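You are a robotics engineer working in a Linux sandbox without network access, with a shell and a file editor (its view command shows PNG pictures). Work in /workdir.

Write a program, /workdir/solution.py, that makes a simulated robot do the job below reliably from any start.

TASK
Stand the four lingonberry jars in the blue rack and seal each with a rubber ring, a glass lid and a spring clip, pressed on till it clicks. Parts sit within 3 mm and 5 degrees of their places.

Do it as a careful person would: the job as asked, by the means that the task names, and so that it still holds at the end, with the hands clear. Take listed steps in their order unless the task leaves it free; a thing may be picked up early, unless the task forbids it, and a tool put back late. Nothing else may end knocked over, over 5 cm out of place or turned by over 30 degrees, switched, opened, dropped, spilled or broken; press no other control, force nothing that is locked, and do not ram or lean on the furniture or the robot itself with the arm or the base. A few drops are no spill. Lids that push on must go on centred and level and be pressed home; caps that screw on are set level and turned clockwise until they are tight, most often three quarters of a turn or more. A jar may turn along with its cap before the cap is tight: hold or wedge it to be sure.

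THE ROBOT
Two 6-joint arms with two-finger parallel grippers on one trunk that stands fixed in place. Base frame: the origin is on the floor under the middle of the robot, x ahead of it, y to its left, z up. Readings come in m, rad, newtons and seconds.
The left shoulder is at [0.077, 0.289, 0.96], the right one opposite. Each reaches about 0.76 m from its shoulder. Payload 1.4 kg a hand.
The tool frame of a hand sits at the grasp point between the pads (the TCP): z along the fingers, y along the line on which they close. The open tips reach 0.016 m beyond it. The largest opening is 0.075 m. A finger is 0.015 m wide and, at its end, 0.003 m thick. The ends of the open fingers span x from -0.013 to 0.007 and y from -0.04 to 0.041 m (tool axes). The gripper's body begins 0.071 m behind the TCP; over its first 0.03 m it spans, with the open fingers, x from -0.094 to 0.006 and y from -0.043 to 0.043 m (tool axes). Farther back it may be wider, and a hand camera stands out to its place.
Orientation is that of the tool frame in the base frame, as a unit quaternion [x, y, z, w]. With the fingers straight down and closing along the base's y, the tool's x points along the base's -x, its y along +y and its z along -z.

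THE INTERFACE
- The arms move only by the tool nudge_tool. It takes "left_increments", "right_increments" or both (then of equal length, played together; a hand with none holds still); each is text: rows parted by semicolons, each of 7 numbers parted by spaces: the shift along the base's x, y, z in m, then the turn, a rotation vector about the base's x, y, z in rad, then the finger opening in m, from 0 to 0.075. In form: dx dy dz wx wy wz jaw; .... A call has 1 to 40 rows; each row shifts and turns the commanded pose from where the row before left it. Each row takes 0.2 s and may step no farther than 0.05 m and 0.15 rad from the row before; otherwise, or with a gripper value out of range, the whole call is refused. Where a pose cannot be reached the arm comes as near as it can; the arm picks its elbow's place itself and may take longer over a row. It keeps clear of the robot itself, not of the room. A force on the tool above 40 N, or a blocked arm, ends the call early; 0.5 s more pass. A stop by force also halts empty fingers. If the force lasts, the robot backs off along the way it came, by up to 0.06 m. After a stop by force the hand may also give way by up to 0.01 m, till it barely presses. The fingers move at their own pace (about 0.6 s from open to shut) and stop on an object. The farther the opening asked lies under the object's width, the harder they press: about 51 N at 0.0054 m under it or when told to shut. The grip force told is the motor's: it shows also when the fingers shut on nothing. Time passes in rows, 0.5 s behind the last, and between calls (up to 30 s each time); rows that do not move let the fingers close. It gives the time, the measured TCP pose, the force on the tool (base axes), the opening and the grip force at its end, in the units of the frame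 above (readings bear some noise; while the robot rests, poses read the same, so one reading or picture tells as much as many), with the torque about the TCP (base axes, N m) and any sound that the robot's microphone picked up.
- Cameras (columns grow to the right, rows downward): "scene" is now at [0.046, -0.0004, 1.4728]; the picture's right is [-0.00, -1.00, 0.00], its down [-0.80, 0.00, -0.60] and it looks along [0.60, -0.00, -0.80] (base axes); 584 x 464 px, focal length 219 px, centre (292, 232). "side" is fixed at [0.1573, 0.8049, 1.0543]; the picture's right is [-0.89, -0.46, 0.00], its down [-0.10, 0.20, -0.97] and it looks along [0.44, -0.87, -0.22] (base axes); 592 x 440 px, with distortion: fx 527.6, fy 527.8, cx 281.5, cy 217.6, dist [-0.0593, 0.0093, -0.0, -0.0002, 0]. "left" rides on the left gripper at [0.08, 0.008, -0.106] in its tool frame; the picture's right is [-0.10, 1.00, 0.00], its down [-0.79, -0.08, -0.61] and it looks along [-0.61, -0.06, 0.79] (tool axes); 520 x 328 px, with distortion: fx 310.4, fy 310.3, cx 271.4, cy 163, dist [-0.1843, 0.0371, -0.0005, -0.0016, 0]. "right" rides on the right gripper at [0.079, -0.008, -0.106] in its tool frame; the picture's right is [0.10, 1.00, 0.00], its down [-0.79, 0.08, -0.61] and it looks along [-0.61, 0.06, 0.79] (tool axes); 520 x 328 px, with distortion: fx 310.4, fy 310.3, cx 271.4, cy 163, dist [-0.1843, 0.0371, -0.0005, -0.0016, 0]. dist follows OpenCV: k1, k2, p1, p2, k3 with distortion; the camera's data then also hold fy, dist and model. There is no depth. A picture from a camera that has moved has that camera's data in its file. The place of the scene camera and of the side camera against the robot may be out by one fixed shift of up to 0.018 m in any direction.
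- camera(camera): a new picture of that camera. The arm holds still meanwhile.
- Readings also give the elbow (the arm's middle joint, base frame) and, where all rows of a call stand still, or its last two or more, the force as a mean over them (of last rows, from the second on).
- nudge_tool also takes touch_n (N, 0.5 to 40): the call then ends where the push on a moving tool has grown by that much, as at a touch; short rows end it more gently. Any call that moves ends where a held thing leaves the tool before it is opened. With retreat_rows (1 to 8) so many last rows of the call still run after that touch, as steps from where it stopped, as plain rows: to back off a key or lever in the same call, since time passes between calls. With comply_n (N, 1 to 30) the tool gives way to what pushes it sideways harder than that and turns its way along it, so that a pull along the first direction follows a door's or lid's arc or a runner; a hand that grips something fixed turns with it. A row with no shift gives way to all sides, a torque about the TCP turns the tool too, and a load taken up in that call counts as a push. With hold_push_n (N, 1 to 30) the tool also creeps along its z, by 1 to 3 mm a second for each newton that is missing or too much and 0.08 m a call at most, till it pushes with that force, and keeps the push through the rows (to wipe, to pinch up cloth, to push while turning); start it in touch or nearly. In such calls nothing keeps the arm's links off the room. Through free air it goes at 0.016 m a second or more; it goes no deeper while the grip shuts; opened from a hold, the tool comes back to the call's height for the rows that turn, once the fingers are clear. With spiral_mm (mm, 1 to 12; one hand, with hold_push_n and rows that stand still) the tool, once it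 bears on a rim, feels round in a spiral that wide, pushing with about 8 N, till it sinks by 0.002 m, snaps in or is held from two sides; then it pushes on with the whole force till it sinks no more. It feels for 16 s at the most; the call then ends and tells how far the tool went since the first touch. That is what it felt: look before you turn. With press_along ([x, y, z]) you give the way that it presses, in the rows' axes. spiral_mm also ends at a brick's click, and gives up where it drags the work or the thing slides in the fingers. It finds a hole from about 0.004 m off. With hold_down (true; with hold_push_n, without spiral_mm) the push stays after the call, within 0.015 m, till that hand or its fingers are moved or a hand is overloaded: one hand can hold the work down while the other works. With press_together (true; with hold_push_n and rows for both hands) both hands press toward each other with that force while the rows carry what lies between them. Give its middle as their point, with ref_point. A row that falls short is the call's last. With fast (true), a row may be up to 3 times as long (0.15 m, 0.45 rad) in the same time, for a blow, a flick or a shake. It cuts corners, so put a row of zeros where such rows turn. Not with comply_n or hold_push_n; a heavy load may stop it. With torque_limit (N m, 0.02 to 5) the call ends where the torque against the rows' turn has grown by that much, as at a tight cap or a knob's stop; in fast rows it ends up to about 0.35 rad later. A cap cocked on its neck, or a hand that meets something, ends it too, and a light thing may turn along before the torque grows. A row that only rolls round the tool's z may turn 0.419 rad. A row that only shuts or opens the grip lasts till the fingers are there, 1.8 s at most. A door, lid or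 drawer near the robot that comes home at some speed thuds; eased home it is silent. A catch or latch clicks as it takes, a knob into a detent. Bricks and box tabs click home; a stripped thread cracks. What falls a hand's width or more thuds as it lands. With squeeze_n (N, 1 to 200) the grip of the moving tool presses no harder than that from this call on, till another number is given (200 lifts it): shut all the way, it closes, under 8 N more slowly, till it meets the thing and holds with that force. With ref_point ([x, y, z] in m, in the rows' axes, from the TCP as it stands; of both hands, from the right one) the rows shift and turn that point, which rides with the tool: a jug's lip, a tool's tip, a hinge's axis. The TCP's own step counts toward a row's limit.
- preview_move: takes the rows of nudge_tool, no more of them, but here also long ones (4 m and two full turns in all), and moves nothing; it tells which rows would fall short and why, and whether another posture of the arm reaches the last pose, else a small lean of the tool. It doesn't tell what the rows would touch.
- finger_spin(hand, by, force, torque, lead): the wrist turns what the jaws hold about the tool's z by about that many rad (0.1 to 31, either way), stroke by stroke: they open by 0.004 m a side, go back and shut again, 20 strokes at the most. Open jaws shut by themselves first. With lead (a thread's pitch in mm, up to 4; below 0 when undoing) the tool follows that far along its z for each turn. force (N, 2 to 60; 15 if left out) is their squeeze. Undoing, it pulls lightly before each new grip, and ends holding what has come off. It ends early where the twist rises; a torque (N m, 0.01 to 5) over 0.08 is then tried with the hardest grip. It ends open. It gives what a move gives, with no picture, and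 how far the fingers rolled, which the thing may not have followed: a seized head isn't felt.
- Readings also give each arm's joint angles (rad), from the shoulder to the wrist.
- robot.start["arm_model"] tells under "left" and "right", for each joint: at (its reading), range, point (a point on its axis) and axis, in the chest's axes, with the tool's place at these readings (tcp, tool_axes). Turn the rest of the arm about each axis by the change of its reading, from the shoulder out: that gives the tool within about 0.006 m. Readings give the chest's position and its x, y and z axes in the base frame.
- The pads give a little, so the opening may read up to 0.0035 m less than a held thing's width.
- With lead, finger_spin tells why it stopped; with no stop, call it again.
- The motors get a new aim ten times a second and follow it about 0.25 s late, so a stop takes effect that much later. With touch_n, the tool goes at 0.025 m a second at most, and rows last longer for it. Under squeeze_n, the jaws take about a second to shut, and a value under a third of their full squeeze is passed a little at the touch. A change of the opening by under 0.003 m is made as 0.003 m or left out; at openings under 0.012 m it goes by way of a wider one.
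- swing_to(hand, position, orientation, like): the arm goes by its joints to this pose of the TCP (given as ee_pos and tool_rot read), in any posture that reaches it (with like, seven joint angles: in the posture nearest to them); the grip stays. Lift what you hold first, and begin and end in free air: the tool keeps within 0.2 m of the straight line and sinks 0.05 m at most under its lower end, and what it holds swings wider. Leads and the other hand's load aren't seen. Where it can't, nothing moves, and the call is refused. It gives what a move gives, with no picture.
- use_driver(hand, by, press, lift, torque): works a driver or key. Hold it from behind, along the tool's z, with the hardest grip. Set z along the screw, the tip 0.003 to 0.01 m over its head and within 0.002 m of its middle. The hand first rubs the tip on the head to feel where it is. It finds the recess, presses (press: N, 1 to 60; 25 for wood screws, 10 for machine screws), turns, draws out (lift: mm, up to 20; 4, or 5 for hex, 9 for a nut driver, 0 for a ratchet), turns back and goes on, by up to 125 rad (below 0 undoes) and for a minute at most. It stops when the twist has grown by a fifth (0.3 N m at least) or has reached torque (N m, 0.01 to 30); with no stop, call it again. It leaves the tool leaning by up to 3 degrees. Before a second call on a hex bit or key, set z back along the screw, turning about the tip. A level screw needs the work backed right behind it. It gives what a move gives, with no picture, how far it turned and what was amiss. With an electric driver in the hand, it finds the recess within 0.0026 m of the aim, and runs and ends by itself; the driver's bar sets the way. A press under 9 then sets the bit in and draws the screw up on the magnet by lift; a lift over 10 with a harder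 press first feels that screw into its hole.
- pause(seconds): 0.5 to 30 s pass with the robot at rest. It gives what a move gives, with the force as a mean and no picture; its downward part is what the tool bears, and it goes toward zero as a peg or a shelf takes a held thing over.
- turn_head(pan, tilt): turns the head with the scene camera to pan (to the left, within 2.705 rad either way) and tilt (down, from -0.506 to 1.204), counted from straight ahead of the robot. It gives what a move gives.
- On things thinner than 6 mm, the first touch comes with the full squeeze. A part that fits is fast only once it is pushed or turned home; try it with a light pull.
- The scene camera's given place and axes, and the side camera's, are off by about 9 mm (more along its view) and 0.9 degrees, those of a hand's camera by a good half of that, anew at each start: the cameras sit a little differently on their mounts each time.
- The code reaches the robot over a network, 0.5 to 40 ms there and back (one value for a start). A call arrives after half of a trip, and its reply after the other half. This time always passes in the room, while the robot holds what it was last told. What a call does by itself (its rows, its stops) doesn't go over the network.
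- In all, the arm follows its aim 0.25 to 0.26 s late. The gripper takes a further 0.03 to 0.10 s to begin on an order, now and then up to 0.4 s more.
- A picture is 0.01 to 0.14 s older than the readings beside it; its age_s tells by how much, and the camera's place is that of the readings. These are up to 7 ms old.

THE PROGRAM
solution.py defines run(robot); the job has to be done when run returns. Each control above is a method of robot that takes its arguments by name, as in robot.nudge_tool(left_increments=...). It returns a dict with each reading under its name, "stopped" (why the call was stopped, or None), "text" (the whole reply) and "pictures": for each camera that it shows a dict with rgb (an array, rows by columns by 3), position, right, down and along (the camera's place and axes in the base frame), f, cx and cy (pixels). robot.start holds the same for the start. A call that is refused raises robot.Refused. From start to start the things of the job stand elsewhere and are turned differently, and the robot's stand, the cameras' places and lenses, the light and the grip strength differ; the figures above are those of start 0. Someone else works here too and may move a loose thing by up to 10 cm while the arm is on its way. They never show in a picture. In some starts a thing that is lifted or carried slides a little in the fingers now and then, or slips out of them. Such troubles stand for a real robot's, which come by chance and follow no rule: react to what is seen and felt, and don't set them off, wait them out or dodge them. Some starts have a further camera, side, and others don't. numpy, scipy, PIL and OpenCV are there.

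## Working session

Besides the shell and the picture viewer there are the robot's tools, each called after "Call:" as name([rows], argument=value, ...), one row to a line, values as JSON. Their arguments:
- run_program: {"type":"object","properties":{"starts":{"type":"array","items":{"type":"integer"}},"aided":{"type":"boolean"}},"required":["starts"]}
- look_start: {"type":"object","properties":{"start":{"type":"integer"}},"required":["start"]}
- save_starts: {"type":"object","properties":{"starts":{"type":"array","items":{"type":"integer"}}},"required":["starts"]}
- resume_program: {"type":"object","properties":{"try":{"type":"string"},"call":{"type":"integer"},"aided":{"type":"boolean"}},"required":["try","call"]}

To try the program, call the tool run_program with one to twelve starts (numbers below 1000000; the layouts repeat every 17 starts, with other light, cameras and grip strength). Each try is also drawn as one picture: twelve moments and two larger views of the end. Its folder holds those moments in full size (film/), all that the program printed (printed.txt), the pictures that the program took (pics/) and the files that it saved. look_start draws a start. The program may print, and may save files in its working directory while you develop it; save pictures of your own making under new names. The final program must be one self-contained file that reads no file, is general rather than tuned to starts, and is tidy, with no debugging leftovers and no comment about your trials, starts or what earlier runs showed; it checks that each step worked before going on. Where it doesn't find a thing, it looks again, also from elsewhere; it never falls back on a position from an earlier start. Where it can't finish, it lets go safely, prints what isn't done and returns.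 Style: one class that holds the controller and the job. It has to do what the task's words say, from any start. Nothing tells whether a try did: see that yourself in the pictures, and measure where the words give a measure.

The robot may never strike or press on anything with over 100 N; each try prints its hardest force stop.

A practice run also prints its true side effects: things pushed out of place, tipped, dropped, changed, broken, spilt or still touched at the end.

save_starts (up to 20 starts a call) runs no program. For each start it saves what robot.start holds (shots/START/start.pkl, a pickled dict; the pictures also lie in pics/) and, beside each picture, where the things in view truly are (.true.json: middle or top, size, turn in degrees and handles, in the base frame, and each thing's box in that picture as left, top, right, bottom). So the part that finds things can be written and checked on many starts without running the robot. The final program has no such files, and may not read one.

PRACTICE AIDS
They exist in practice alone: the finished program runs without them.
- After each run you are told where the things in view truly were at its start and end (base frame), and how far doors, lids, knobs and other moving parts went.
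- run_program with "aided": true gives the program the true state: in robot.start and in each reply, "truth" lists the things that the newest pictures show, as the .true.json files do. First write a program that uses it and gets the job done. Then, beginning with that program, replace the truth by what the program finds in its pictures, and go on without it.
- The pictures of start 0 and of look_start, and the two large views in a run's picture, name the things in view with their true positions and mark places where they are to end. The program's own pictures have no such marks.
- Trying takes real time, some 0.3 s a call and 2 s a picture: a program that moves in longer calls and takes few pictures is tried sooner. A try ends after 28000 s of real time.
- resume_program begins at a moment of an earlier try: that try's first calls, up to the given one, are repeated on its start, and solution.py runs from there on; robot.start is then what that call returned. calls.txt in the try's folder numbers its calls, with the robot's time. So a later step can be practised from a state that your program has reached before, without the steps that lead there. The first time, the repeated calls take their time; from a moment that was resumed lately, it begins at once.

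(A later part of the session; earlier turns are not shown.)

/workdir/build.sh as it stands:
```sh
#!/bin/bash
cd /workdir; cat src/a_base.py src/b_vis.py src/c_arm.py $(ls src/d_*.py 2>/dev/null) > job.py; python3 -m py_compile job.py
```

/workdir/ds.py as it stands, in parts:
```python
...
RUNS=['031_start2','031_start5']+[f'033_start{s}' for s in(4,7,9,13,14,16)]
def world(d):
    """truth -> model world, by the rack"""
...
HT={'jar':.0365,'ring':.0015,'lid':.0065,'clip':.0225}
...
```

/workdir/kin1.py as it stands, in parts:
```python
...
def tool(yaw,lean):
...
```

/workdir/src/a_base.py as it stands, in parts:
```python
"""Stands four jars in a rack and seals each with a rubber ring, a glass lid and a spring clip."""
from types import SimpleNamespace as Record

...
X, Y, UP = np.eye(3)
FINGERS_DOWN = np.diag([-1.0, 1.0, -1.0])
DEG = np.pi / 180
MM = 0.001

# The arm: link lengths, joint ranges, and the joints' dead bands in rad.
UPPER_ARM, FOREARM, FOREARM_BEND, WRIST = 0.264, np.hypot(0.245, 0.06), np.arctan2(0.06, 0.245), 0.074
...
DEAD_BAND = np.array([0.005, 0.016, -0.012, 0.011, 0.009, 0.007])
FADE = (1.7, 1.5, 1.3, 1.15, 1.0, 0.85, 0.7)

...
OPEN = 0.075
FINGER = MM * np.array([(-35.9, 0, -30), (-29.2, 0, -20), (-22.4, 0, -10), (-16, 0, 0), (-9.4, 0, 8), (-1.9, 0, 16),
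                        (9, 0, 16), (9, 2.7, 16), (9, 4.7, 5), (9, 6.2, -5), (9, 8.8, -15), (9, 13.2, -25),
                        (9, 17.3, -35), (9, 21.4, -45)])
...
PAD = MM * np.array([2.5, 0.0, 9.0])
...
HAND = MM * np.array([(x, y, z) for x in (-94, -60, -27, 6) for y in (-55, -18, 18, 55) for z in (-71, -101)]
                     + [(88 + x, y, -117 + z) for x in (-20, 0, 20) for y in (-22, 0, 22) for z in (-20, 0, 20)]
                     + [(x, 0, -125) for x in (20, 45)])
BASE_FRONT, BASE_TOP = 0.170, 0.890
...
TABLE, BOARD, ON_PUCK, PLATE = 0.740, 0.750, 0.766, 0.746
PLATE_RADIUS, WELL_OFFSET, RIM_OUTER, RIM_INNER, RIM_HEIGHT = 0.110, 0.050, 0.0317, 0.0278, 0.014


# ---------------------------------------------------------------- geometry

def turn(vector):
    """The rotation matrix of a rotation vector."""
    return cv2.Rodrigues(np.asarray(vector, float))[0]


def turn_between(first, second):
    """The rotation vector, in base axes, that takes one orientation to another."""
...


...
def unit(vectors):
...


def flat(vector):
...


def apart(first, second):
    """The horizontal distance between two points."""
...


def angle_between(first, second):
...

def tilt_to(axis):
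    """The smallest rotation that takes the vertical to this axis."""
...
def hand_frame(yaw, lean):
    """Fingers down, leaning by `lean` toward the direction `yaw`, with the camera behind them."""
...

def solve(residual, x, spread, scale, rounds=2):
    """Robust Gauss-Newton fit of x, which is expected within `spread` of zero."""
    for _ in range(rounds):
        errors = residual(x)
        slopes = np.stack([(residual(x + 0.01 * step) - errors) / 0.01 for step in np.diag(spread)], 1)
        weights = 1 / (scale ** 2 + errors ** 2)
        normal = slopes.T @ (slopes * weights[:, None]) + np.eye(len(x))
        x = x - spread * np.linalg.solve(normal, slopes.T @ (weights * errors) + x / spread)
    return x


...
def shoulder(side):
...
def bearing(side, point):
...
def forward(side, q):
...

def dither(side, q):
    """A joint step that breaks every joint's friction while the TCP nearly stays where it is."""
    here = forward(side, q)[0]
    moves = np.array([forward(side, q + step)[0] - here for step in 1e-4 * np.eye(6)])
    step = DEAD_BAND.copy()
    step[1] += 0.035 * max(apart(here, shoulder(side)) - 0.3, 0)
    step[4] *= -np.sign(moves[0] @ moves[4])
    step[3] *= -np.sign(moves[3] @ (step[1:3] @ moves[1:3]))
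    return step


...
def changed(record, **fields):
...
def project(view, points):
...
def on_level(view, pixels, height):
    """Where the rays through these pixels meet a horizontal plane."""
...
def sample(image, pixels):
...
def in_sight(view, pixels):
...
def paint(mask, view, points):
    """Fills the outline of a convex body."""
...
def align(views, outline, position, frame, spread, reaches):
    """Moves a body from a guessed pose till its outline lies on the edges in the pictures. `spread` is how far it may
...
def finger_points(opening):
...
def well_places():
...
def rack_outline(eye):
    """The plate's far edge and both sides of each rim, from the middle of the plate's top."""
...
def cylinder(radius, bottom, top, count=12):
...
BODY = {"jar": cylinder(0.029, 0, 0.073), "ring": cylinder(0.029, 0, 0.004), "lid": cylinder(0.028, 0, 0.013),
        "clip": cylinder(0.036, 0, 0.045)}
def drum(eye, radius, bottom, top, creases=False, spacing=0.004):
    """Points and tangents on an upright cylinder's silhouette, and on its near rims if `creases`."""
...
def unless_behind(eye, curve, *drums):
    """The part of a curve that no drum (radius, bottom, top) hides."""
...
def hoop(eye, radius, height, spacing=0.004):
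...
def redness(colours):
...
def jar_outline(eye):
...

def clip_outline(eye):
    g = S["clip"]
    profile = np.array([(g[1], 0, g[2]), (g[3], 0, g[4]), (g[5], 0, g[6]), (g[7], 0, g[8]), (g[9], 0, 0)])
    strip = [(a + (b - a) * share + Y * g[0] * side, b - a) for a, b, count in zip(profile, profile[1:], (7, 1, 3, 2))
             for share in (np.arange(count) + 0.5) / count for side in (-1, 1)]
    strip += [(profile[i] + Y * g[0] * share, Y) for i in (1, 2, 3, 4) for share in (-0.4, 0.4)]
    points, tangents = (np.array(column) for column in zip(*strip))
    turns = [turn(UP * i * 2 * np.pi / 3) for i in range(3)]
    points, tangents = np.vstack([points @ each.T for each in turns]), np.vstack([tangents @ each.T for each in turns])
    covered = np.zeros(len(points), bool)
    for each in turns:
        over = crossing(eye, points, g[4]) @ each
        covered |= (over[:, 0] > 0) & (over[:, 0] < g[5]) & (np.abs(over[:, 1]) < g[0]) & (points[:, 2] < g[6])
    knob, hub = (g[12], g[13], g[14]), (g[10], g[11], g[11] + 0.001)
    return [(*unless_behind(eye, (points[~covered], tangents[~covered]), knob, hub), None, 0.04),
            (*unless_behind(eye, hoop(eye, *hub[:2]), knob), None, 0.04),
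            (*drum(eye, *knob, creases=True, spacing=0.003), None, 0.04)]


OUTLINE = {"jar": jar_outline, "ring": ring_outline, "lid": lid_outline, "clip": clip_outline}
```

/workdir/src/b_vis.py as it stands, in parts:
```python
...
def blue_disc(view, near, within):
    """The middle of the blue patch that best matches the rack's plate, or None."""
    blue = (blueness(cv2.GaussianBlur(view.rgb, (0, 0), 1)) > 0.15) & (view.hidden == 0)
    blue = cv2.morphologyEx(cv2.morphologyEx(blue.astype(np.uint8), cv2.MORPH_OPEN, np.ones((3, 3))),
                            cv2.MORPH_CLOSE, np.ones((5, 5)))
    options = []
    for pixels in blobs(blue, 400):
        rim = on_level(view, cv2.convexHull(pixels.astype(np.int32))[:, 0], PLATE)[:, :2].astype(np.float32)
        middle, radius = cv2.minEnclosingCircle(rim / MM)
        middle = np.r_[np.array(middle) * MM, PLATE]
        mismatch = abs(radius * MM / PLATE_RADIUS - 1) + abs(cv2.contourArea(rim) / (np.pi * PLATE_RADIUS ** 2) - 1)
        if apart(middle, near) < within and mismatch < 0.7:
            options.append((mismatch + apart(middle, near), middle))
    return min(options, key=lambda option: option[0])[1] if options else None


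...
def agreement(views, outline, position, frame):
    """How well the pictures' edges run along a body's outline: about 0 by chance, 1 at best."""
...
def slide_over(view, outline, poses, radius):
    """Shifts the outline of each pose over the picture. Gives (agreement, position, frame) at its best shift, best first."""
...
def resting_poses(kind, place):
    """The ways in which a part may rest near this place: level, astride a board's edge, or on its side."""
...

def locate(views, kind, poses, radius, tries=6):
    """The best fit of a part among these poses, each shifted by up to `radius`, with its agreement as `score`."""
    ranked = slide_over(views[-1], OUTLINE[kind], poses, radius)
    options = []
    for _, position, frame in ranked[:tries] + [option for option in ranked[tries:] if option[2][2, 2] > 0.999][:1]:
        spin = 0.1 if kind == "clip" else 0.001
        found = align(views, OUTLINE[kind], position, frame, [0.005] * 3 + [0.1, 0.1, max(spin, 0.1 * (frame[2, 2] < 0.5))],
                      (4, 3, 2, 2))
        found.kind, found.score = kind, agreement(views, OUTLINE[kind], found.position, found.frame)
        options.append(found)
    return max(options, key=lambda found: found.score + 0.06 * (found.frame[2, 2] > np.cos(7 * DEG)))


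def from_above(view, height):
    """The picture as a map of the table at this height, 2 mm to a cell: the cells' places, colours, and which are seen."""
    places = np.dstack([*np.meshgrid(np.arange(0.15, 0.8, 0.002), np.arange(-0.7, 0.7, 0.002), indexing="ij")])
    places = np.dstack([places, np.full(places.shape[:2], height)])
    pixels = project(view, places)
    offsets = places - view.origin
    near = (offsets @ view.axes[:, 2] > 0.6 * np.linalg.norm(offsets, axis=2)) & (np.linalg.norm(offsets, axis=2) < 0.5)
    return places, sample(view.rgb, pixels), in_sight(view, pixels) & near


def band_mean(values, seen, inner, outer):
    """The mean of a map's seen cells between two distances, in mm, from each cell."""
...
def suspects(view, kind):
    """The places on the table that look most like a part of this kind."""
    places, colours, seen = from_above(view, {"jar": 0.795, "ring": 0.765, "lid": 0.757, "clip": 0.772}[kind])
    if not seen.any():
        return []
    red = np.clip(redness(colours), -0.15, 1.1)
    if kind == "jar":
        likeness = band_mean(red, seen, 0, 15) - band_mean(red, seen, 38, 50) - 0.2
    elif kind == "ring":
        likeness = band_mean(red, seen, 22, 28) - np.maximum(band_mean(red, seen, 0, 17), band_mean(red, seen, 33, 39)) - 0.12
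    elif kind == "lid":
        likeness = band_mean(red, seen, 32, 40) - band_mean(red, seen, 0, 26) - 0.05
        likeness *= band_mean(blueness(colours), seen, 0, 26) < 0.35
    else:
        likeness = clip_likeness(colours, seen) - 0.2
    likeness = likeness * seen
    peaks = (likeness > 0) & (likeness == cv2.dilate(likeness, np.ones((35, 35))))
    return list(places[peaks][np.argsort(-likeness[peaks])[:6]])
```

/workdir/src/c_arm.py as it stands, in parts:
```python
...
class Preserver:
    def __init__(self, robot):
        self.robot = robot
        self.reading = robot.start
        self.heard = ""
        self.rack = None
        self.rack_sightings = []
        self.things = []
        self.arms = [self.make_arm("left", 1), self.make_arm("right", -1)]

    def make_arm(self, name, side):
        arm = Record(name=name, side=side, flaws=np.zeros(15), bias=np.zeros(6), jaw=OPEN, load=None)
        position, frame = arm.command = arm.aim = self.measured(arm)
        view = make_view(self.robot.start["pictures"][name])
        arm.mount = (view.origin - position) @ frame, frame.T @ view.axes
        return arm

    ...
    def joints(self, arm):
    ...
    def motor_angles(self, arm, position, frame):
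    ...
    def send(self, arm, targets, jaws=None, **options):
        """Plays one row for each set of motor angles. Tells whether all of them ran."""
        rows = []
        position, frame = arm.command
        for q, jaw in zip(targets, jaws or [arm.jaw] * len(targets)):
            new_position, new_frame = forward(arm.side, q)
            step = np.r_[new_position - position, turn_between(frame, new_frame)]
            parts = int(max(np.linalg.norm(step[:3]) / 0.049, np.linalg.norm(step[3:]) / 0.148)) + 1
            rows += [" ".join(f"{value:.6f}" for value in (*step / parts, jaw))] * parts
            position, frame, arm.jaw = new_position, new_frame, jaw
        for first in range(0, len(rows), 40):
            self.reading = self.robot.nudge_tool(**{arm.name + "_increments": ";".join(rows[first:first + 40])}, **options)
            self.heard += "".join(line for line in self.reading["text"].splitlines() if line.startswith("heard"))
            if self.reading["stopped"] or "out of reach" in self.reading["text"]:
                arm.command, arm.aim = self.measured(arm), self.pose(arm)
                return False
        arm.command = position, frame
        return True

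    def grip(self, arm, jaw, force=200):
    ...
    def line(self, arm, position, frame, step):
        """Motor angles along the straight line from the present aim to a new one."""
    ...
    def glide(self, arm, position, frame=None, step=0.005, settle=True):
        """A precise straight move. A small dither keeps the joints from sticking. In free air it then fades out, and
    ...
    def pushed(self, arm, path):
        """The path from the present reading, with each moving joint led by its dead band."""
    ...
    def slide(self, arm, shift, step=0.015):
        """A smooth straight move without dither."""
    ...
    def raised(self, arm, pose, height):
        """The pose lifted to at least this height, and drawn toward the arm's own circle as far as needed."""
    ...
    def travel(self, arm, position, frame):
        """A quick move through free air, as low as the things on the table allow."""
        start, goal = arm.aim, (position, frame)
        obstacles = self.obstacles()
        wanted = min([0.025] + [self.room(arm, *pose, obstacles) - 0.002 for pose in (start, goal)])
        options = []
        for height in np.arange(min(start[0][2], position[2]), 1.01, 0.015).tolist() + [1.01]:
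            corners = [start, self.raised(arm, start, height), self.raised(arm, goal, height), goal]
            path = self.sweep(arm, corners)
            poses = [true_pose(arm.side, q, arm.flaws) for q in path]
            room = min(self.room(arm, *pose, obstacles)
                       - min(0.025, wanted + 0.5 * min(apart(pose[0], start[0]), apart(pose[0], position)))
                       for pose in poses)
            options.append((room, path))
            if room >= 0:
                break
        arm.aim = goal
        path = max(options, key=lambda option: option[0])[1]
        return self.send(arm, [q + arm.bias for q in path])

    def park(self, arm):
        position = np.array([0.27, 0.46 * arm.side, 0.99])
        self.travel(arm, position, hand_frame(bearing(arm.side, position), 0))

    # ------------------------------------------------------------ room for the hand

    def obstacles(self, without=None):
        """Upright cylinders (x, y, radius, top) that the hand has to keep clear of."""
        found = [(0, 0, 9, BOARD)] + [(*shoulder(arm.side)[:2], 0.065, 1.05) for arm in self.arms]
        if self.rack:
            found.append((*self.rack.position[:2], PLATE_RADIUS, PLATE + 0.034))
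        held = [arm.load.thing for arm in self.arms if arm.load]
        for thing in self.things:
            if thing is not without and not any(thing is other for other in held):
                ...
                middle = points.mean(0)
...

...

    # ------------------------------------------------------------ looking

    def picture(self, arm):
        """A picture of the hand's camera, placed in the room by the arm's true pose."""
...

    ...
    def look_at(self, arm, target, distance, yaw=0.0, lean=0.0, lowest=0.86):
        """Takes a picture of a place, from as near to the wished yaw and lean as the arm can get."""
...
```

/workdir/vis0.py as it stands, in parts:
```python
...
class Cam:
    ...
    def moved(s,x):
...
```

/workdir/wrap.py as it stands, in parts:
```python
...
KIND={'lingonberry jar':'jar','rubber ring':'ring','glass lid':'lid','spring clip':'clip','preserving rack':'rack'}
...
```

```bash
cd /workdir
python3 - <<'E'
s=open('src/a_base.py').read()
s=s.replace('''FADE = (''','''STIFFNESS = np.array([80.0, 80.0, 80.0, 10.0, 10.0, 10.0])
FADE = (''').replace("# The arm: link lengths, joint ranges, and the joints' dead bands in rad.","# The arm: link lengths, joint ranges, and the joints' dead bands (rad) and stiffness (N m per rad).")
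s=s.replace('''RIM_HEIGHT = 0.110, 0.050, 0.0317, 0.0278, 0.014
''','''RIM_HEIGHT = 0.110, 0.050, 0.0317, 0.0278, 0.014

# The parts in the order in which they go on. Heights count from a part's underside: `seat` is where that lies in the
# finished rack, `top` the height of its most telling outline, `tips` that of the fingertips that hold it. `approach`
# and `width` are the hand's opening before and in the grip; `sure` is the least score that shows the part is there.
PARTS = {"jar": Record(seat=0.7475, top=0.061, tips=0.047, approach=OPEN, width=0.057, force=25, sure=0.5),
         "ring": Record(seat=0.812, top=0.002, tips=-0.009, approach=OPEN, width=0.0254, force=200, sure=0.75),
         "lid": Record(seat=0.8145, top=0.011, tips=0.003, approach=OPEN, width=0.055, force=20, sure=0.62),
         "clip": Record(seat=0.8045, top=0.026, tips=0.030, approach=0.05, width=0.0143, force=15, sure=0.54)}
''')
s=s.replace('''def solve(''','''def grasp_pose(kind, position, axis, yaw, lean):
    """The tool pose that holds a part with its axis through the middle of the pads."""
    hand, tilt = hand_frame(yaw, lean), tilt_to(axis)
    height = PARTS[kind].tips + np.max((PAD - FINGER[5:7]) @ hand[2])
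    return position + axis * height - tilt @ hand @ PAD, tilt @ hand


def solve(''')
s=s.replace('''def dither(side, q):
    """A joint step that breaks every joint's friction while the TCP nearly stays where it is."""
    here = forward(side, q)[0]
    moves = np.array([forward(side, q + step)[0] - here for step in 1e-4 * np.eye(6)])
    step = DEAD_BAND.copy()
    step[1] += 0.035 * max(apart(here, shoulder(side)) - 0.3, 0)''','''def pad_moves(side, q):
    """How the middle of the pads moves with each joint."""
    places = [position + frame @ PAD for position, frame in (forward(side, q + step) for step in 1e-4 * np.eye(7, 6))]
    return (np.array(places[:6]) - places[6]) / 1e-4


def dither(side, q):
    """A joint step that breaks every joint's friction while the pads nearly stay where they are."""
    moves = pad_moves(side, q)
    step = DEAD_BAND.copy()
    step[1] += 0.035 * max(np.linalg.norm(moves[0]) - 0.3, 0)''')
s=s.replace('''def clip_outline''','''def squashed_outline(width):
    """A ring that is squeezed along its y to this width."""
    squash = np.array([1, width / 0.057, 1])
    return lambda eye: [(points * squash, tangents * squash, None, 0.08)
                        for points, tangents in (drum(eye, 0.0285, 0.001, 0.0025, spacing=0.002),
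                                                 hoop(eye, 0.0228, 0.002, 0.002))]


def clip_outline''')
open('src/a_base.py','w').write(s)

s=open('src/b_vis.py').read()
a=s.index('def locate'); b=s.index('def from_above')
s=s[:a]+'''def is_level(frame):
    return frame[2, 2] > np.cos(6 * DEG)


def levelled(frame):
    return tilt_to(frame[:, 2]).T @ frame


def top_of(thing):
    return thing.position + thing.frame[:, 2] * PARTS[thing.kind].top


def fit_part(views, kind, position, frame, spread, outline=None):
    """Aligns a part's outline and scores how well it fits."""
    outline = outline or OUTLINE[kind]
    found = align(views, outline, position, frame, spread, (4, 3, 2, 2))
    found.kind, found.score = kind, np.sqrt(max(agreement(views, outline, found.position, found.frame), 0) * found.fit)
    return found


def locate(view, kind, poses, radius, tries=5):
    """The best fit of a part among these poses, each shifted by up to `radius`. A level one is preferred."""
    ranked = slide_over(view, OUTLINE[kind], poses, radius)
    level = [option for option in ranked[tries:] if is_level(option[2])]
    options = [fit_part([view], kind, position, frame, [0.005] * 3 + [0.1] * 3)
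               for _, position, frame in ranked[:tries] + level[:1]]
    return max(options, key=lambda found: found.score + 0.05 * is_level(found.frame))


def at_rest(views, found, heights, outline=None):
    """Fits a level part again, knowing that it stands at one of these heights."""
    height = min(heights, key=lambda height: abs(height - found.position[2]))
    if not is_level(found.frame) or abs(height - found.position[2]) > 0.008:
        return found
    top, eye, rise = top_of(found), views[-1].origin, PARTS[found.kind].top
    position = eye + (top - eye) * (height + rise - eye[2]) / (top[2] - eye[2]) - UP * rise
    return fit_part(views, found.kind, position, levelled(found.frame), [0.005, 0.005, 0.0003, 0.003, 0.003, 0.1], outline)


def has_colour(view, found):
    """Whether a jar's fruit shows red, and a lid green, where the fit has them."""
    if found.kind not in ("jar", "lid"):
        return True
    points = cylinder(0.012, 0.055, 0.066) if found.kind == "jar" else cylinder(0.0255, 0.011, 0.011)
    pixels = project(view, found.position + points @ found.frame.T)
    red = redness(sample(view.rgb, pixels))[in_sight(view, pixels)]
    return len(red) > 8 and (np.percentile(red, 70) > 0.55 if found.kind == "jar" else np.percentile(red, 40) < 0.12)


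def is_credible(view, found):
    return found.score > PARTS[found.kind].sure and has_colour(view, found)


'''+s[b:]
s=s.replace('''    near = (offsets @ view.axes[:, 2] > 0.6 * np.linalg.norm(offsets, axis=2)) & (np.linalg.norm(offsets, axis=2) < 0.5)
    return places, sample(view.rgb, pixels), in_sight(view, pixels) & near''','''    facing = (unit(offsets) @ view.axes[:, 2] > 0.6) & (unit(offsets)[..., 2] < -0.55)
    return places, sample(view.rgb, pixels), in_sight(view, pixels) & facing''')
s=s.replace("band_mean(red, seen, 0, 26) - 0.05","band_mean(red, seen, 0, 26) - 0.02")
s=s.replace("band_mean(red, seen, 38, 50) - 0.2","band_mean(red, seen, 38, 50) - 0.25")
s=s.replace("    return list(places[peaks][np.argsort(-likeness[peaks])[:6]])","    return list(places[peaks][np.argsort(-likeness[peaks])])")
open('src/b_vis.py','w').write(s)

s=open('src/c_arm.py').read()
s=s.replace('''        self.things = []
''','''        self.things = []
        self.pucks = []
        self.wells = [Record(place=place, stack=[], failures=0) for place in well_places()]
''')
s=s.replace("jaw=OPEN, load=None)","jaw=OPEN, load=None, parked=False)")
s=s.replace('''        rows = []
        position, frame = arm.command
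''','''        rows, arm.parked = [], False
        position, frame = arm.command
''')
s=s.replace('''        start, goal = arm.aim, (position, frame)
        obstacles = self.obstacles()
''','''        start, goal = arm.aim, (position, frame)
        obstacles = self.obstacles()
''')
s=s.replace('''        self.travel(arm, position, hand_frame(bearing(arm.side, position), 0))
''','''        arm.parked = arm.parked or self.travel(arm, position, hand_frame(bearing(arm.side, position), 0))

    def make_way(self, arm):
        """Parks the other arm."""
        self.park(self.arms[arm.side > 0])
''')
a=s.index('    def obstacles'); b=s.index('    # ------------------------------------------------------------ looking')
s=s[:a]+'''    def obstacles(self, *without):
        """Upright cylinders (x, y, radius, top) that the hand has to keep clear of."""
        found = [(*shoulder(arm.side)[:2], 0.065, 1.05) for arm in self.arms]
        if self.rack:
            found.append((*self.rack.position[:2], PLATE_RADIUS, PLATE + 0.034))
        without += tuple(arm.load.thing for arm in self.arms if arm.load)
        for thing in self.things:
            if not any(thing is other for other in without):
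                points = thing.position + BODY[thing.kind] @ thing.frame.T
                middle = points.mean(0)
                found.append((*middle[:2], np.linalg.norm((points - middle)[:, :2], axis=1).max(), points[:, 2].max()))
        return np.array(found + [(*puck[:2], 0.024, ON_PUCK + 0.005) for puck in self.pucks])

    def room(self, arm, position, frame, obstacles, opening=None):
        """The least gap to the obstacles, the boards and the robot's base plate: of the hand as it is, with its load,
        or of the bare hand at a given opening."""
        points = [HAND] + finger_points(arm.jaw if opening is None else opening)
        if arm.load and opening is None:
            points.append(arm.load.position + BODY[arm.load.thing.kind] @ arm.load.frame.T)
        points = position + np.vstack(points) @ frame.T
        beside = np.linalg.norm(points[:, None, :2] - obstacles[:, :2], axis=2) - obstacles[:, 2]
        gaps = np.maximum(beside, points[:, 2:] - obstacles[:, 3])
        return min(gaps.min(), np.maximum(points[:, 0] - BASE_FRONT, points[:, 2] - BASE_TOP).min(),
                   points[:len(HAND), 2].min() - BOARD)

'''+s[b:]
s=s.replace('''        options = []
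        obstacles = self.obstacles()
        for more_yaw''','''        self.make_way(arm)
        options = []
        obstacles = self.obstacles()
        for more_yaw''')
open('src/c_arm.py','w').write(s)
E
cat > src/d_find.py <<'E'

    # ------------------------------------------------------------ knowing where things are

    def loose(self, kind):
        return [thing for thing in self.things if thing.kind == kind and thing.well is None]

    def forget(self, thing):
        self.things = [other for other in self.things if other is not thing]

    def notice(self, view, kinds=("ring", "lid", "jar", "clip")):
        """Adds the loose parts that a picture shows to those already known."""
        for kind in kinds:
            for place in suspects(view, kind)[:8]:
                pixel = project(view, place)
                rivals = [thing for thing in self.things if thing.kind != kind and thing.score > PARTS[thing.kind].sure + 0.1]
                if apart(place, self.rack.position) < PLATE_RADIUS + 0.01 or any(
                        apart(on_level(view, pixel, top_of(thing)[2]), top_of(thing)) < 0.03 for thing in rivals):
                    continue
                found = locate(view, kind, resting_poses(kind, place), 0.03 if kind == "jar" else 0.012, 4)
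                if is_credible(view, found) and TABLE - 0.02 < found.position[2] < TABLE + 0.045:
                    self.remember(found)

    def remember(self, found):
        """Of two sightings in one place, the surer one stands."""
        def margin(thing):
            return thing.score - PARTS[thing.kind].sure

        same = [thing for thing in self.things if thing.well is None
                and apart(top_of(thing), top_of(found)) < (0.045 if thing.kind == found.kind else 0.025)]
        if all(margin(found) > margin(thing) for thing in same):
            for thing in same:
                self.forget(thing)
            self.things.append(changed(found, well=None, tried=[]))

    def survey(self, arm, spots, distance=0.36):
        for spot in spots:
            view = self.look_at(arm, np.array([max(spot[0], 0.26), spot[1], PLATE]), distance, 0, -15 * DEG, 0.9)
            if view:
                self.notice(view)

    def survey_side(self, arm, round_):
        """Looks over one side of the table; each round does so from other places."""
        spots = (((-0.08, 0.33), (0.03, 0.38), (0.14, 0.3)),
                 ((-0.1, 0.2), (0.08, 0.2), (0.16, 0.42), (0.0, 0.5), (-0.13, 0.45)),
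                 ((-0.16, 0.3), (-0.03, 0.28), (0.08, 0.33), (0.2, 0.33), (0.08, 0.52), (-0.14, 0.05), (0.14, 0.05)))[round_]
        self.survey(arm, [self.rack.position[:2] + (x, y * arm.side) for x, y in spots], 0.36 - 0.03 * round_)

    def search(self, kind, count):
        """Looks round until this many loose parts of a kind are known, or everything has been looked at."""
        for round_ in range(3):
            for arm in sorted(self.arms, key=lambda arm: sum(
                    (thing.position[1] - self.rack.position[1]) * arm.side > 0 for thing in self.loose(kind))):
                if len(self.loose(kind)) < count:
                    self.survey_side(arm, round_)

    def seat(self, well, kind):
        return flat(self.rack.position + self.rack.frame @ well.place) + UP * PARTS[kind].seat

    def move_rack(self, position, frame):
        """Takes the rack, and what stands in it, to be at this pose."""
        self.rack.position, self.rack.frame = flat(position) + UP * PLATE, levelled(frame)
        for well in self.wells:
            for thing in well.stack:
                thing.position = self.seat(well, thing.kind)

    def masked(self, arm, view, things=()):
        """The picture without the hand's load and these things."""
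        hidden = np.zeros_like(view.hidden)
        for thing in things:
            paint(hidden, view, thing.position + BODY[thing.kind] @ thing.frame.T)
        if arm.load:
            points = BODY[arm.load.thing.kind] * (1, view.opening / 0.057 if arm.load.thing.kind == "ring" else 1, 1)
            paint(hidden, view, view.tool[0] + (arm.load.position + points @ arm.load.frame.T) @ view.tool[1].T)
        return changed(view, hidden=view.hidden | cv2.dilate(hidden, np.ones((5, 5), np.uint8)))

    def sight_rack(self, arm, view, *more):
        """Fits the rack near where it is known to stand, or gives None."""
        view = self.masked(arm, view, [well.stack[0] for well in self.wells if well.stack] + list(more))
        _, position, frame = slide_over(view, rack_outline, [(self.rack.position, self.rack.frame)], 0.015)[0]
        found = align([view], rack_outline, position, frame, [0.01, 0.01, 0.0005, 0.003, 0.003, 0.1], (6, 4, 3, 2, 2))
        return found if found.fit > 0.5 and found.seen > 60 else None

    def sight_jar(self, arm, views, well, guess=None):
        """Fits the jar in a well, with what is already on it, or gives None."""
        outline = stack_outline(len(well.stack))
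        views = [self.masked(arm, view) for view in views]
        if guess is None:
            guess = slide_over(views[-1], outline, [(self.seat(well, "jar"), np.eye(3))], 0.02)[0][1]
        found = fit_part(views, "jar", guess, np.eye(3), [0.005, 0.005, 0.0003, 0.003, 0.003, 0.001], outline)
        return found if found.score > 0.45 else None

    def find_rack_again(self, arm):
        """Finds the rack, with whatever stands in it, after it has been moved."""
        for distance, yaw in ((0.36, 0), (0.42, 35), (0.42, -35)):
            view = self.look_at(arm, self.rack.position, distance, yaw * DEG, -10 * DEG, 0.94)
            middle = view and blue_disc(self.masked(arm, view), self.rack.position, 0.2)
            if middle is None:
                continue
            view = self.masked(arm, view)
            middle = align([view], plate_outline, middle, np.eye(3), [0.02, 0.02] + [0.001] * 4, (16, 10, 6, 4)).position

            def outline(eye):
                return rack_outline(eye) + [(points + place, *rest) for well in self.wells if well.stack
                                            for place in [well.place + UP * (PARTS["jar"].seat - PLATE)]
                                            for points, *rest in stack_outline(len(well.stack))(eye - place)]

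            poses = [(middle, self.rack.frame @ turn(UP * yaw)) for yaw in np.arange(-44, 45, 2) * DEG]
            self.move_rack(*slide_over(view, outline, poses, 0.01)[0][1:])
            found = self.sight_rack(arm, view)
            if found:
                self.move_rack(found.position, found.frame)
                return True
        return False
E
python3 - <<'E'
s=open('/workdir/src/a_base.py').read()
s=s.replace('''OUTLINE = {''','''def stack_outline(count):
    """A jar with the first parts on it: `count` is 1 for the jar alone, 2 with its ring, 3 with the lid as well."""
    ring_at, lid_at = (UP * (PARTS[kind].seat - PARTS["jar"].seat) for kind in ("ring", "lid"))

    def outline(eye):
        curves = jar_outline(eye)
        if count >= 2:
            rim, tangents = drum(eye - ring_at, 0.0285, 0.001, 0.0025, spacing=0.002)
            curves = [(*unless_behind(eye, curves[1][:2], (0.029, 0.06, 0.067)), None, 0.05), (rim + ring_at, tangents, None, 0.05)]
            if count == 2:
                curves.append((*hoop(eye, 0.0184, 0.0668, 0.003), None, 0.05))
        if count >= 3:
            curves = [(*unless_behind(eye, curve[:2], (0.0275, 0.067, 0.078)), *curve[2:]) for curve in curves]
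            curves.append((*hoop(eye, 0.0275, lid_at[2] + 0.0113, 0.002), greenness, 0.05))
        return curves

    return outline


OUTLINE = {''')
open('/workdir/src/a_base.py','w').write(s)
E
cat > src/d_plan.py <<'E'

    # ------------------------------------------------------------ planning

    def pose_cost(self, arm, position, frame, obstacles, opening):
        """How awkward a tool pose is: near the arm's limits, near other things, or near the card behind the rack."""
        slack = min(self.slack(arm, position, frame), self.slack(arm, position + UP * 0.025, frame))
        if slack < 0:
            return np.inf
        cramp = max(0.02 - self.room(arm, position, frame, obstacles, opening), 0)
        tips = position + np.vstack([points[5:8] for points in finger_points(opening)]) @ frame.T
        body = position + HAND @ frame.T
        behind = np.max(body[:, 0] - 0.2 * (body[:, 2] - TABLE)) - max(self.rack.position[0] + 0.14, position[0] + 0.03)
        return (max(1 - slack / 0.2, 0) ** 2 + (cramp / 0.01) ** 2 + 100 * max(cramp - 0.018, 0) / 0.01
                + (max(TABLE + 0.002 - tips[:, 2].min(), 0) / 0.002) ** 2 + (max(behind, 0) / 0.03) ** 2)

    def best_yaw(self, arm, place, pose_at, obstacles, opening, tried=()):
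        """The least cost of the pose `pose_at(yaw)` near this place, and its yaw. Yaws already tried cost more."""
        best = (np.inf, 0.0)
        if apart(place, shoulder(arm.side)) < 0.72:
            for offset in sorted(np.arange(-120, 121, 15) * DEG, key=abs):
                yaw = bearing(arm.side, place) + offset
                cost = 0.5 * offset ** 2 + sum(1.5 * max(np.cos(2 * (yaw - old)), 0) for old in tried)
                if cost < best[0]:
                    best = min(best, (cost + self.pose_cost(arm, *pose_at(yaw), obstacles, opening), yaw))
        return best

    def grasp_options(self, arm, kind, position, axis, obstacles, tried=()):
        """For each of the leans, the cost and the yaw of the best grasp on a part."""
        return [self.best_yaw(arm, position, lambda yaw: grasp_pose(kind, position, axis, yaw, lean), obstacles,
                              PARTS[kind].approach, tried) for lean in LEANS]

    def take_options(self, arm, thing):
        if is_lying(thing):
            return [(self.lying_grasp(arm, thing)[0], 0.0)] * len(LEANS)
        under = thing.well.stack if thing.well else []
        return self.grasp_options(arm, thing.kind, thing.position, thing.frame[:, 2], self.obstacles(thing, *under), thing.tried)

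    def put_options(self, arm, kind, well):
        return self.grasp_options(arm, kind, self.seat(well, kind), UP, self.obstacles(*well.stack))

    def best_move(self, arm, thing, well, takes, puts):
        costs = [take[0] + put[0] + ((lean - 8 * DEG) / (20 * DEG)) ** 2 for take, put, lean in zip(takes, puts, LEANS)]
        best = int(np.argmin(costs))
        return Record(arm=arm, thing=thing, well=well, cost=min(costs[best], 1e4), lean=LEANS[best], yaw=takes[best][1])

    def next_move(self, kind, wells):
        """Shares the loose parts of a kind out among these wells, and gives the move that should come first."""
        things = sorted(self.loose(kind), key=lambda thing: 0.1 * len(thing.tried) - thing.score)[:len(wells)]
        puts = [[self.put_options(arm, kind, well) for arm in self.arms] for well in wells]
        moves = []
        for thing in things:
            takes = [self.take_options(arm, thing) for arm in self.arms]
            moves.append([min((self.best_move(arm, thing, well, *options) for arm, *options in zip(self.arms, takes, put)),
                              key=lambda move: move.cost) for well, put in zip(wells, puts)])
        shares = [[row[i] for row, i in zip(moves, order)] for order in permutations(range(len(wells)), len(things))]
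        share = [move for move in min(shares, key=lambda share: sum(move.cost for move in share)) if move.cost < 60]
        return min(share, default=None, key=lambda move: 2 * move.arm.parked + 0.3 * move.cost
                   - 8 * apart(self.seat(move.well, kind), shoulder(move.arm.side)))

    def lying_grasp(self, arm, jar):
        """The cost and the pose of the best grasp across the flange of a jar that lies on its side."""
        axis, obstacles, best = jar.frame[:, 2], self.obstacles(jar), (np.inf, None)
        options = [((lean / (25 * DEG)) ** 2 + (roll / (15 * DEG)) ** 2 + (skew / (8 * DEG)) ** 2,
                    turn(axis * roll) @ hand_frame(np.arctan2(axis[1], axis[0]) + way + skew, lean))
                   for way in (0, np.pi) for skew in np.array([-16, -8, 0, 8, 16]) * DEG
                   for lean in np.arange(-30, 46, 7.5) * DEG for roll in np.arange(-30, 31, 6) * DEG]
        for cost, frame in sorted(options, key=lambda option: option[0]):
            if cost < best[0]:
                pose = top_of(jar) - frame @ PIVOT, frame
                best = min(best, (cost + self.pose_cost(arm, *pose, obstacles, OPEN), pose), key=lambda option: option[0])
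        return best

    def put_pose(self, arm, seat, yaw):
        """The tool pose that holds the load level on this seat."""
        frame = turn(UP * yaw) @ FINGERS_DOWN @ tilt_to(-arm.load.frame[:, 2]).T
        return seat - frame @ arm.load.position, frame
E
cat > src/d_take.py <<'E'

    # ------------------------------------------------------------ taking a part

    def holds(self, arm):
        return arm.load is not None and abs(self.opening(arm) - PARTS[arm.load.thing.kind].width) < 0.008

    def check(self, arm, done):
        """Gives up the present move if the load is gone or the arm was stopped."""
        if arm.load and not self.holds(arm):
            raise RuntimeError(f"the {arm.load.thing.kind} is not in the hand")
        if not done:
            raise RuntimeError(f"the arm was stopped: {self.reading['stopped']}")

    def steady(self, arm, position, frame, tolerance=0.001):
        """Glides to a pose in free air until the readings agree with it."""
        for _ in range(3):
            self.check(arm, self.glide(arm, position, frame, 0.008))
            miss = self.pose(arm)[0] - position
            if np.linalg.norm(miss * (1, 1, 0.6)) < tolerance:
                break

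    def take_pose(self, move):
        """Plans the grasp again for where the part is now known to be."""
        arm, thing = move.arm, move.thing
        if is_lying(thing):
            cost, pose = self.lying_grasp(arm, thing)
        else:
            move.__dict__.update(vars(self.best_move(arm, thing, move.well, self.take_options(arm, thing),
                                                     self.put_options(arm, thing.kind, move.well))))
            cost, pose = move.cost, grasp_pose(thing.kind, thing.position, thing.frame[:, 2], move.yaw, move.lean)
        if cost > 60:
            raise RuntimeError(f"there is no good way to take the {thing.kind}")
        return pose

    def close_look(self, move):
        """Looks at the part from just over its grasp, until the two agree. Gives the grasp's pose."""
        arm, thing = move.arm, move.thing
        position, frame = self.take_pose(move)
        for _ in range(3):
            look = self.raised(arm, (position - frame[:, 2] * 0.065, frame), position[2] + 0.05)
            self.check(arm, self.travel(arm, *look) and self.glide(arm, *look))
            view = self.picture(arm)
            poses = [(thing.position, thing.frame)] + resting_poses(thing.kind, middle_of(thing))
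            found = locate(view, thing.kind, poses, 0.02)
            if not is_credible(view, found):
                self.forget(thing)
                self.survey(arm, [thing.position], 0.36)
                raise RuntimeError(f"the {thing.kind} is not where it was")
            found = at_rest([view], found, (TABLE, BOARD, ON_PUCK) if thing.kind == "ring" else (TABLE, BOARD))
            shift, tilt = found.position - thing.position, angle_between(found.frame[:, 2], thing.frame[:, 2])
            thing.position, thing.frame, thing.score = found.position, found.frame, found.score
            earlier, (position, frame) = frame, self.take_pose(move)
            if np.linalg.norm(shift) < 0.012 and tilt < 10 * DEG and np.linalg.norm(turn_between(earlier, frame)) < 20 * DEG:
                break
        return position, frame

    def take(self, move):
        arm, thing, part = move.arm, move.thing, PARTS[move.thing.kind]
        self.make_way(arm)
        arm.jaw = OPEN
        position, frame = self.close_look(move)
        thing.tried.append(move.yaw)
        arm.jaw = part.approach
        self.steady(arm, position - frame[:, 2] * 0.03, frame, 0.002)
        self.check(arm, self.glide(arm, position, settle=False))
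        arm.free_bias = arm.bias
        position, frame = self.pose(arm)
        load = Record(thing=thing, position=(thing.position - position) @ frame * (1, 0, 1), frame=frame.T @ thing.frame)
        if thing.kind == "ring":
            self.lift_ring(arm, thing)
            load.frame = levelled(frame @ load.frame * (1, 1, 1))
            load.frame = frame.T @ np.array([np.cross(frame[:, 1], UP), frame[:, 1], UP]).T
            arm.load = load
        else:
            self.grip(arm, 0, 5 if is_lying(thing) else part.force)
            arm.load = load
            self.check(arm, True)
            if thing.kind == "clip":
                self.grip(arm, 0)
            self.rise(arm, 0.085 if is_lying(thing) else 0.05)
        if is_lying(thing):
            self.swing_upright(arm, move.lean)
        self.see_load(arm, self.picture(arm))

    def rise(self, arm, height):
        """Lifts the hand straight up, drawing it in where the arm would not reach."""
        self.check(arm, self.slide(arm, UP * 0.02, 0.012))
        position = self.raised(arm, arm.aim, arm.aim[0][2] + height - 0.02)[0]
        self.check(arm, self.slide(arm, position - arm.aim[0], 0.02))

    def lift_ring(self, arm, ring):
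        """Works a ring off its peg. Half squeezed it creeps out of the fingers, so they take it deep and squeeze it flat
        as soon as they are clear of the peg."""
        self.grip(arm, 0.063, 25)
        self.grip(arm, 0.0505, 25)
        position, frame = arm.aim
        self.slide(arm, UP * 0.008, 0.004)
        self.glide(arm, position - UP * 0.004, frame, settle=False)
        self.pucks.append(ring.position)
        start = self.motor_angles(arm, *arm.aim)
        goal = self.raised(arm, arm.aim, arm.aim[0][2] + 0.045)
        arm.aim = goal
        q = self.pushed(arm, [start, self.motor_angles(arm, *goal)])[0]
        self.send(arm, [q] * 5, [0.0505, 0.0505, 0.015, 0.015, 0.015], squeeze_n=200)

    def see_load(self, arm, view, pitches=(0,)):
        """Finds how the load lies in the hand. It stays between the pads, but may have slid and turned there."""
        load, kind = arm.load, arm.load.thing.kind
        self.check(arm, True)
        outline = squashed_outline(view.opening) if kind == "ring" else OUTLINE[kind]
        rise = PARTS[kind].top
        top = view.tool[0] + view.tool[1] @ (load.position + load.frame[:, 2] * rise)
        frames = [view.tool[1] @ turn(Y * pitch) @ load.frame for pitch in pitches]
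        in_hand = changed(view, origin=arm.mount[0], axes=arm.mount[1])
        options = [fit_part([in_hand], kind, (position - view.tool[0]) @ view.tool[1], view.tool[1].T @ frame,
                            [0.004, 0.001, 0.004, 0.02, 0.1, 0.05], outline)
                   for _, position, frame in slide_over(view, outline, [(top - frame[:, 2] * rise - UP * drop, frame)
                                                                        for frame in frames for drop in (0, 0.005, 0.01)], 0.008)[:4]]
        found = max(options, key=lambda found: found.score)
        if found.score > 0.4:
            load.position, load.frame = found.position, found.frame
        return found

    def swing_upright(self, arm, lean):
        """A jar that is held lightly by its flange hangs some way off upright, where friction stops it. Turning the hand
        on beyond that sets how it hangs in the hand; then a firm grip keeps it so."""
        self.see_load(arm, self.picture(arm), np.arange(-110, 111, 8) * DEG)
        position, frame = self.pose(arm)
        axis = frame @ arm.load.frame[:, 2]
        lag = abs(np.arcsin(axis @ unit(np.cross(frame[:, 1], UP))))
        held_at = np.arctan2(-arm.load.frame[0, 2], -arm.load.frame[2, 2])
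        wound = lean - lag * np.sign(held_at - lean)
        outward = unit(flat(position - shoulder(arm.side)))
        position = shoulder(arm.side) + outward * 0.4
        yaw = bearing(arm.side, position)
        options = [(flat(position) + UP * 0.91, hand_frame(yaw, wound + (lean - wound) * share)) for share in np.arange(0, 1, 0.1)]
        self.check(arm, self.travel(arm, *next(pose for pose in options if self.slack(arm, *pose) > 0)))
        self.grip(arm, 0, PARTS["jar"].force)
        self.see_load(arm, self.picture(arm), np.arange(-70, 71, 7) * DEG)
E
cat > src/d_zput.py <<'E'

    # ------------------------------------------------------------ putting a part in its place

    def put_yaw(self, arm, well):
        kind = arm.load.thing.kind
        seat = self.seat(well, kind)
        return self.best_yaw(arm, seat, lambda yaw: self.put_pose(arm, seat, yaw), self.obstacles(*well.stack),
                             PARTS[kind].approach)

    def aim_at_well(self, arm, well, yaw):
        """Looks at the well from beside it, where the load hides least. Gives the seat as seen from there, or None."""
        kind = arm.load.thing.kind
        position, frame = self.put_pose(arm, self.seat(well, kind), yaw)
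        height = position[2] + (0.095 if kind == "jar" else 0.06)
        looks = [self.raised(arm, (position + frame[:, 1] * shift, frame), height) for shift in (-0.07, 0.07)]
        obstacles = self.obstacles()
        look = min(looks, key=lambda look: apart(look[0], arm.aim[0]) - 20 * min(self.room(arm, *look, obstacles), 0.02))
        self.check(arm, self.travel(arm, *look) and self.glide(arm, *look))
        view = self.picture(arm)
        self.see_load(arm, view)
        if kind == "jar":
            rack = self.sight_rack(arm, view)
            if rack:
                self.move_rack(rack.position, rack.frame)
            return rack and rack.position + rack.frame @ well.place + UP * (PARTS["jar"].seat - PLATE)
        jar = self.sight_jar(arm, [view], well)
        return jar and jar.position + UP * (PARTS[kind].seat - PARTS["jar"].seat)

    def put(self, arm, well):
        thing = arm.load.thing
        kind = thing.kind
        for _ in range(3):
            cost, yaw = self.put_yaw(arm, well)
            if cost > 60:
                raise RuntimeError(f"the {kind} can't be brought to its place")
            seat = self.aim_at_well(arm, well, yaw)
            if seat is not None:
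                break
            self.find_rack_again(arm)
        else:
            raise RuntimeError(f"the place for the {kind} can't be seen")
        position, frame = self.put_pose(arm, seat, yaw)
        self.check(arm, self.slide_to(arm, *self.raised(arm, (position, frame), arm.aim[0][2])))
        hover = {"jar": 0.028, "ring": 0.035, "lid": 0.02, "clip": 0.036}[kind]
        self.steady(arm, position + UP * hover, frame)
        view = self.picture(arm)
        self.see_load(arm, view)
        if kind != "jar":
            self.second = self.sight_jar(arm, [view], well, flat(seat) + UP * (seat[2] - PARTS[kind].seat + PARTS["jar"].seat))
        position, frame = self.put_pose(arm, seat, yaw)
        if kind == "ring":
            self.drop_ring(arm, seat, position, frame)
        else:
            self.steady(arm, position + UP * (hover - 0.008), frame)
            self.glide(arm, position - UP * (0.01 if kind == "jar" else 0.004), step=0.004, settle=False)
            if kind == "clip":
                thing.clicked = self.press(arm)
        self.let_go(arm)
        thing.position, thing.frame = seat, levelled(thing.frame)
        return seat

    def slide_to(self, arm, position, frame):
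        return self.send(arm, [q + arm.bias for q in self.line(arm, position, frame, 0.025)])

    def drop_ring(self, arm, seat, position, frame):
        """Lets the ring spring back just over the jar's neck and slip down round it."""
        tips = position[2] + np.min(FINGER[5:7] @ frame[2])
        neck = seat[2] + 0.0085
        self.steady(arm, position + UP * (neck + 0.003 - tips), frame, 0.0007)
        self.grip(arm, 0.05)

    def press(self, arm):
        """Pushes straight down, harder and harder, until the clip clicks."""
        self.heard = ""
        for force in range(6, 46, 4):
            q = self.joints(arm)
            goal, shake = q + arm.bias - force * pad_moves(arm.side, q)[:, 2] / STIFFNESS, dither(arm.side, q)
            if not self.send(arm, [goal + shake, goal - shake, goal]) or "snap" in self.heard:
                break
        self.send(arm, [self.joints(arm) + arm.bias])
        arm.aim = self.pose(arm)
        return "snap" in self.heard

    def let_go(self, arm):
        """Opens the hand and draws it back."""
        opening = PARTS[arm.load.thing.kind].approach
        arm.load = None
        self.grip(arm, opening)
        arm.aim, arm.bias = self.pose(arm), arm.free_bias
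        position, frame = arm.aim
        self.slide(arm, -frame[:, 2] * 0.03, 0.012)
        arm.jaw = OPEN
        self.slide_to(arm, *self.raised(arm, (position - frame[:, 2] * 0.06, frame), position[2] + 0.05))
        self.grip(arm, OPEN)
E
python3 - <<'E'
s=open('/workdir/src/a_base.py').read()
s=s.replace("from types import","from itertools import permutations\nfrom types import")
s=s.replace("PALM = ","PIVOT = MM * np.array([1.0, 0.0, 3.0])\nLEANS = np.arange(-10, 41, 5) * DEG\nPALM = ")
open('/workdir/src/a_base.py','w').write(s)
s=open('/workdir/src/b_vis.py').read()
s=s.replace('''def fit_part(''','''def middle_of(thing):
    return thing.position + thing.frame @ BODY[thing.kind].mean(0) if is_lying(thing) else top_of(thing)


def is_lying(thing):
    return thing.kind == "jar" and thing.frame[2, 2] < 0.5


def fit_part(''')
open('/workdir/src/b_vis.py','w').write(s)
E
./build.sh; cat > t5.py <<'E'
from ds import *
from multiprocessing import Pool
cv2.setNumThreads(1)
def one(r):
    d=load(r); W=world(d); T={}; out=[r]
    for v in d['views']:
        for t in v.truth:
            if t['name'] in KIND and 'rack' not in t['name']: T[tuple(t['centre'])]=t
    b=Preserver.__new__(Preserver); b.things=[]; b.pucks=[]; b.rack=d['rack']; b.arms=d['arms']; b.wells=[Record(place=p,stack=[],failures=0) for p in well_places()]
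    for a in b.arms: a.parked=False
    t0=time.time()
    for v in d['views']:
        if v.tag=='survey': b.notice(v)
    out.append(f'{time.time()-t0:.0f}s')
    for k in PARTS:
        L=[]
        for th in b.loose(k):
            m=th.position+th.frame[:,2]*HT[k]; e,t=min([(apart(W(c),m),t) for c,t in T.items() if KIND[t['name']]==k],key=lambda e:e[0])
            L.append(f"{th.score:.2f}/{e*1e3:.0f}mm/{angle_between(UP,th.frame[:,2])/DEG-t['tilt']:.0f}")
        t0=time.time(); m=b.next_move(k,b.wells)
        out.append(f"\n  {k} "+' '.join(L)+(f" | {m.arm.name} c{m.cost:.1f} lean{m.lean/DEG:.0f} {time.time()-t0:.1f}s" if m else ' none'))
    return ' '.join(out)
with Pool(2) as p: print('\n'.join(p.map(one,RUNS)))
E
OMP_NUM_THREADS=1 python3 t5.py
```

```text
031_start2 13s 
  jar 0.75/6mm/3 0.74/6mm/1 0.69/10mm/2 0.75/6mm/1 | right c0.7 lean15 0.6s 
  ring 0.99/8mm/1 0.99/3mm/0 0.99/9mm/2 0.98/6mm/2 | right c0.7 lean20 0.4s 
  lid 0.89/3mm/1 0.90/6mm/2 0.90/7mm/15 0.82/9mm/3 | right c2.0 lean25 0.4s 
  clip 0.69/10mm/-2 0.75/14mm/2 0.60/98mm/9 0.72/8mm/2 | left c0.4 lean20 0.3s
031_start5 11s 
  jar 0.78/9mm/1 0.77/10mm/2 0.55/10mm/7 | right c1.3 lean10 0.8s 
  ring 0.93/5mm/4 0.97/6mm/2 0.90/10mm/1 0.98/7mm/1 | left c0.6 lean20 0.7s 
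  lid 0.91/8mm/3 0.90/8mm/1 0.90/7mm/6 0.94/10mm/17 | right c0.0 lean10 0.5s 
  clip 0.69/4mm/3 0.72/14mm/2 0.68/14mm/1 | left c0.0 lean10 0.3s
033_start4 13s 
  jar 0.78/3mm/2 0.70/6mm/4 0.75/15mm/2 0.79/15mm/2 | left c1.1 lean10 0.6s 
  ring 0.99/8mm/2 0.98/6mm/1 0.98/14mm/4 0.98/13mm/1 | right c0.0 lean10 0.4s 
  lid 0.83/5mm/5 0.87/8mm/5 0.81/13mm/5 0.80/12mm/4 | right c0.9 lean20 0.4s 
  clip 0.71/15mm/1 0.78/11mm/3 0.70/185mm/1 0.68/11mm/1 | right c0.0 lean10 0.3s
033_start7 12s 
  jar 0.68/15mm/17 0.71/10mm/2 0.70/4mm/2 0.59/6mm/6 | right c0.4 lean15 0.9s 
  ring 0.99/8mm/1 0.99/8mm/1 0.97/4mm/1 0.97/1mm/1 | left c0.7 lean20 0.4s 
  lid 0.92/11mm/3 0.87/13mm/-2 0.82/11mm/5 0.83/3mm/6 | right c0.8 lean15 0.4s 
  clip 0.70/17mm/2 0.76/11mm/3 0.72/219mm/2 0.76/8mm/1 | left c0.1 lean15 0.4s
033_start9 13s 
  jar 0.75/9mm/2 0.74/8mm/4 0.77/4mm/1 | left c1.5 lean30 0.4s 
  ring 0.98/6mm/3 0.98/9mm/2 0.99/6mm/3 0.98/5mm/2 | right c0.3 lean15 0.4s 
  lid 0.79/8mm/5 0.84/8mm/2 0.80/5mm/5 0.79/4mm/2 | left c0.4 lean15 0.4s 
  clip 0.75/11mm/2 0.75/5mm/1 0.71/155mm/1 0.70/7mm/5 | left c0.4 lean20 0.3s
033_start13 12s 
  jar 0.74/9mm/1 0.75/4mm/5 0.78/7mm/1 0.69/5mm/1 | left c0.4 lean15 0.4s 
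  ring 0.99/9mm/2 0.99/7mm/1 0.99/7mm/2 0.99/3mm/1 | right c0.1 lean15 0.4s 
  lid 0.93/12mm/8 0.96/10mm/12 0.88/1mm/9 0.82/1mm/-2 | right c2.2 lean25 0.4s 
  clip 0.70/5mm/5 0.68/5mm/-2 0.65/142mm/2 0.69/12mm/2 | left c0.1 lean15 0.5s
033_start14 13s 
  jar 0.56/9mm/2 0.73/3mm/4 0.75/11mm/1 0.73/8mm/2 | left c1.0 lean25 0.7s 
  ring 0.97/10mm/3 0.98/4mm/2 0.99/11mm/1 0.99/8mm/1 | left c0.8 lean25 0.5s 
  lid 0.89/6mm/1 0.85/7mm/2 0.87/9mm/3 0.88/11mm/1 | left c1.0 lean25 0.4s 
  clip 0.67/14mm/-2 0.68/13mm/2 0.75/15mm/2 0.71/255mm/10 | left c0.7 lean25 0.5s
033_start16 13s 
  jar 0.82/11mm/4 0.74/5mm/3 0.68/12mm/1 0.81/9mm/3 | left c0.4 lean15 0.7s 
  ring 0.99/8mm/1 0.98/6mm/1 0.99/10mm/2 0.99/3mm/1 | left c0.5 lean15 0.5s 
  lid 0.91/8mm/4 0.84/7mm/4 0.77/18mm/2 0.88/18mm/9 | left c2.1 lean25 0.4s 
  clip 0.61/15mm/2 0.69/13mm/1 0.57/160mm/6 0.74/15mm/3 | left c0.1 lean15 0.4s
```

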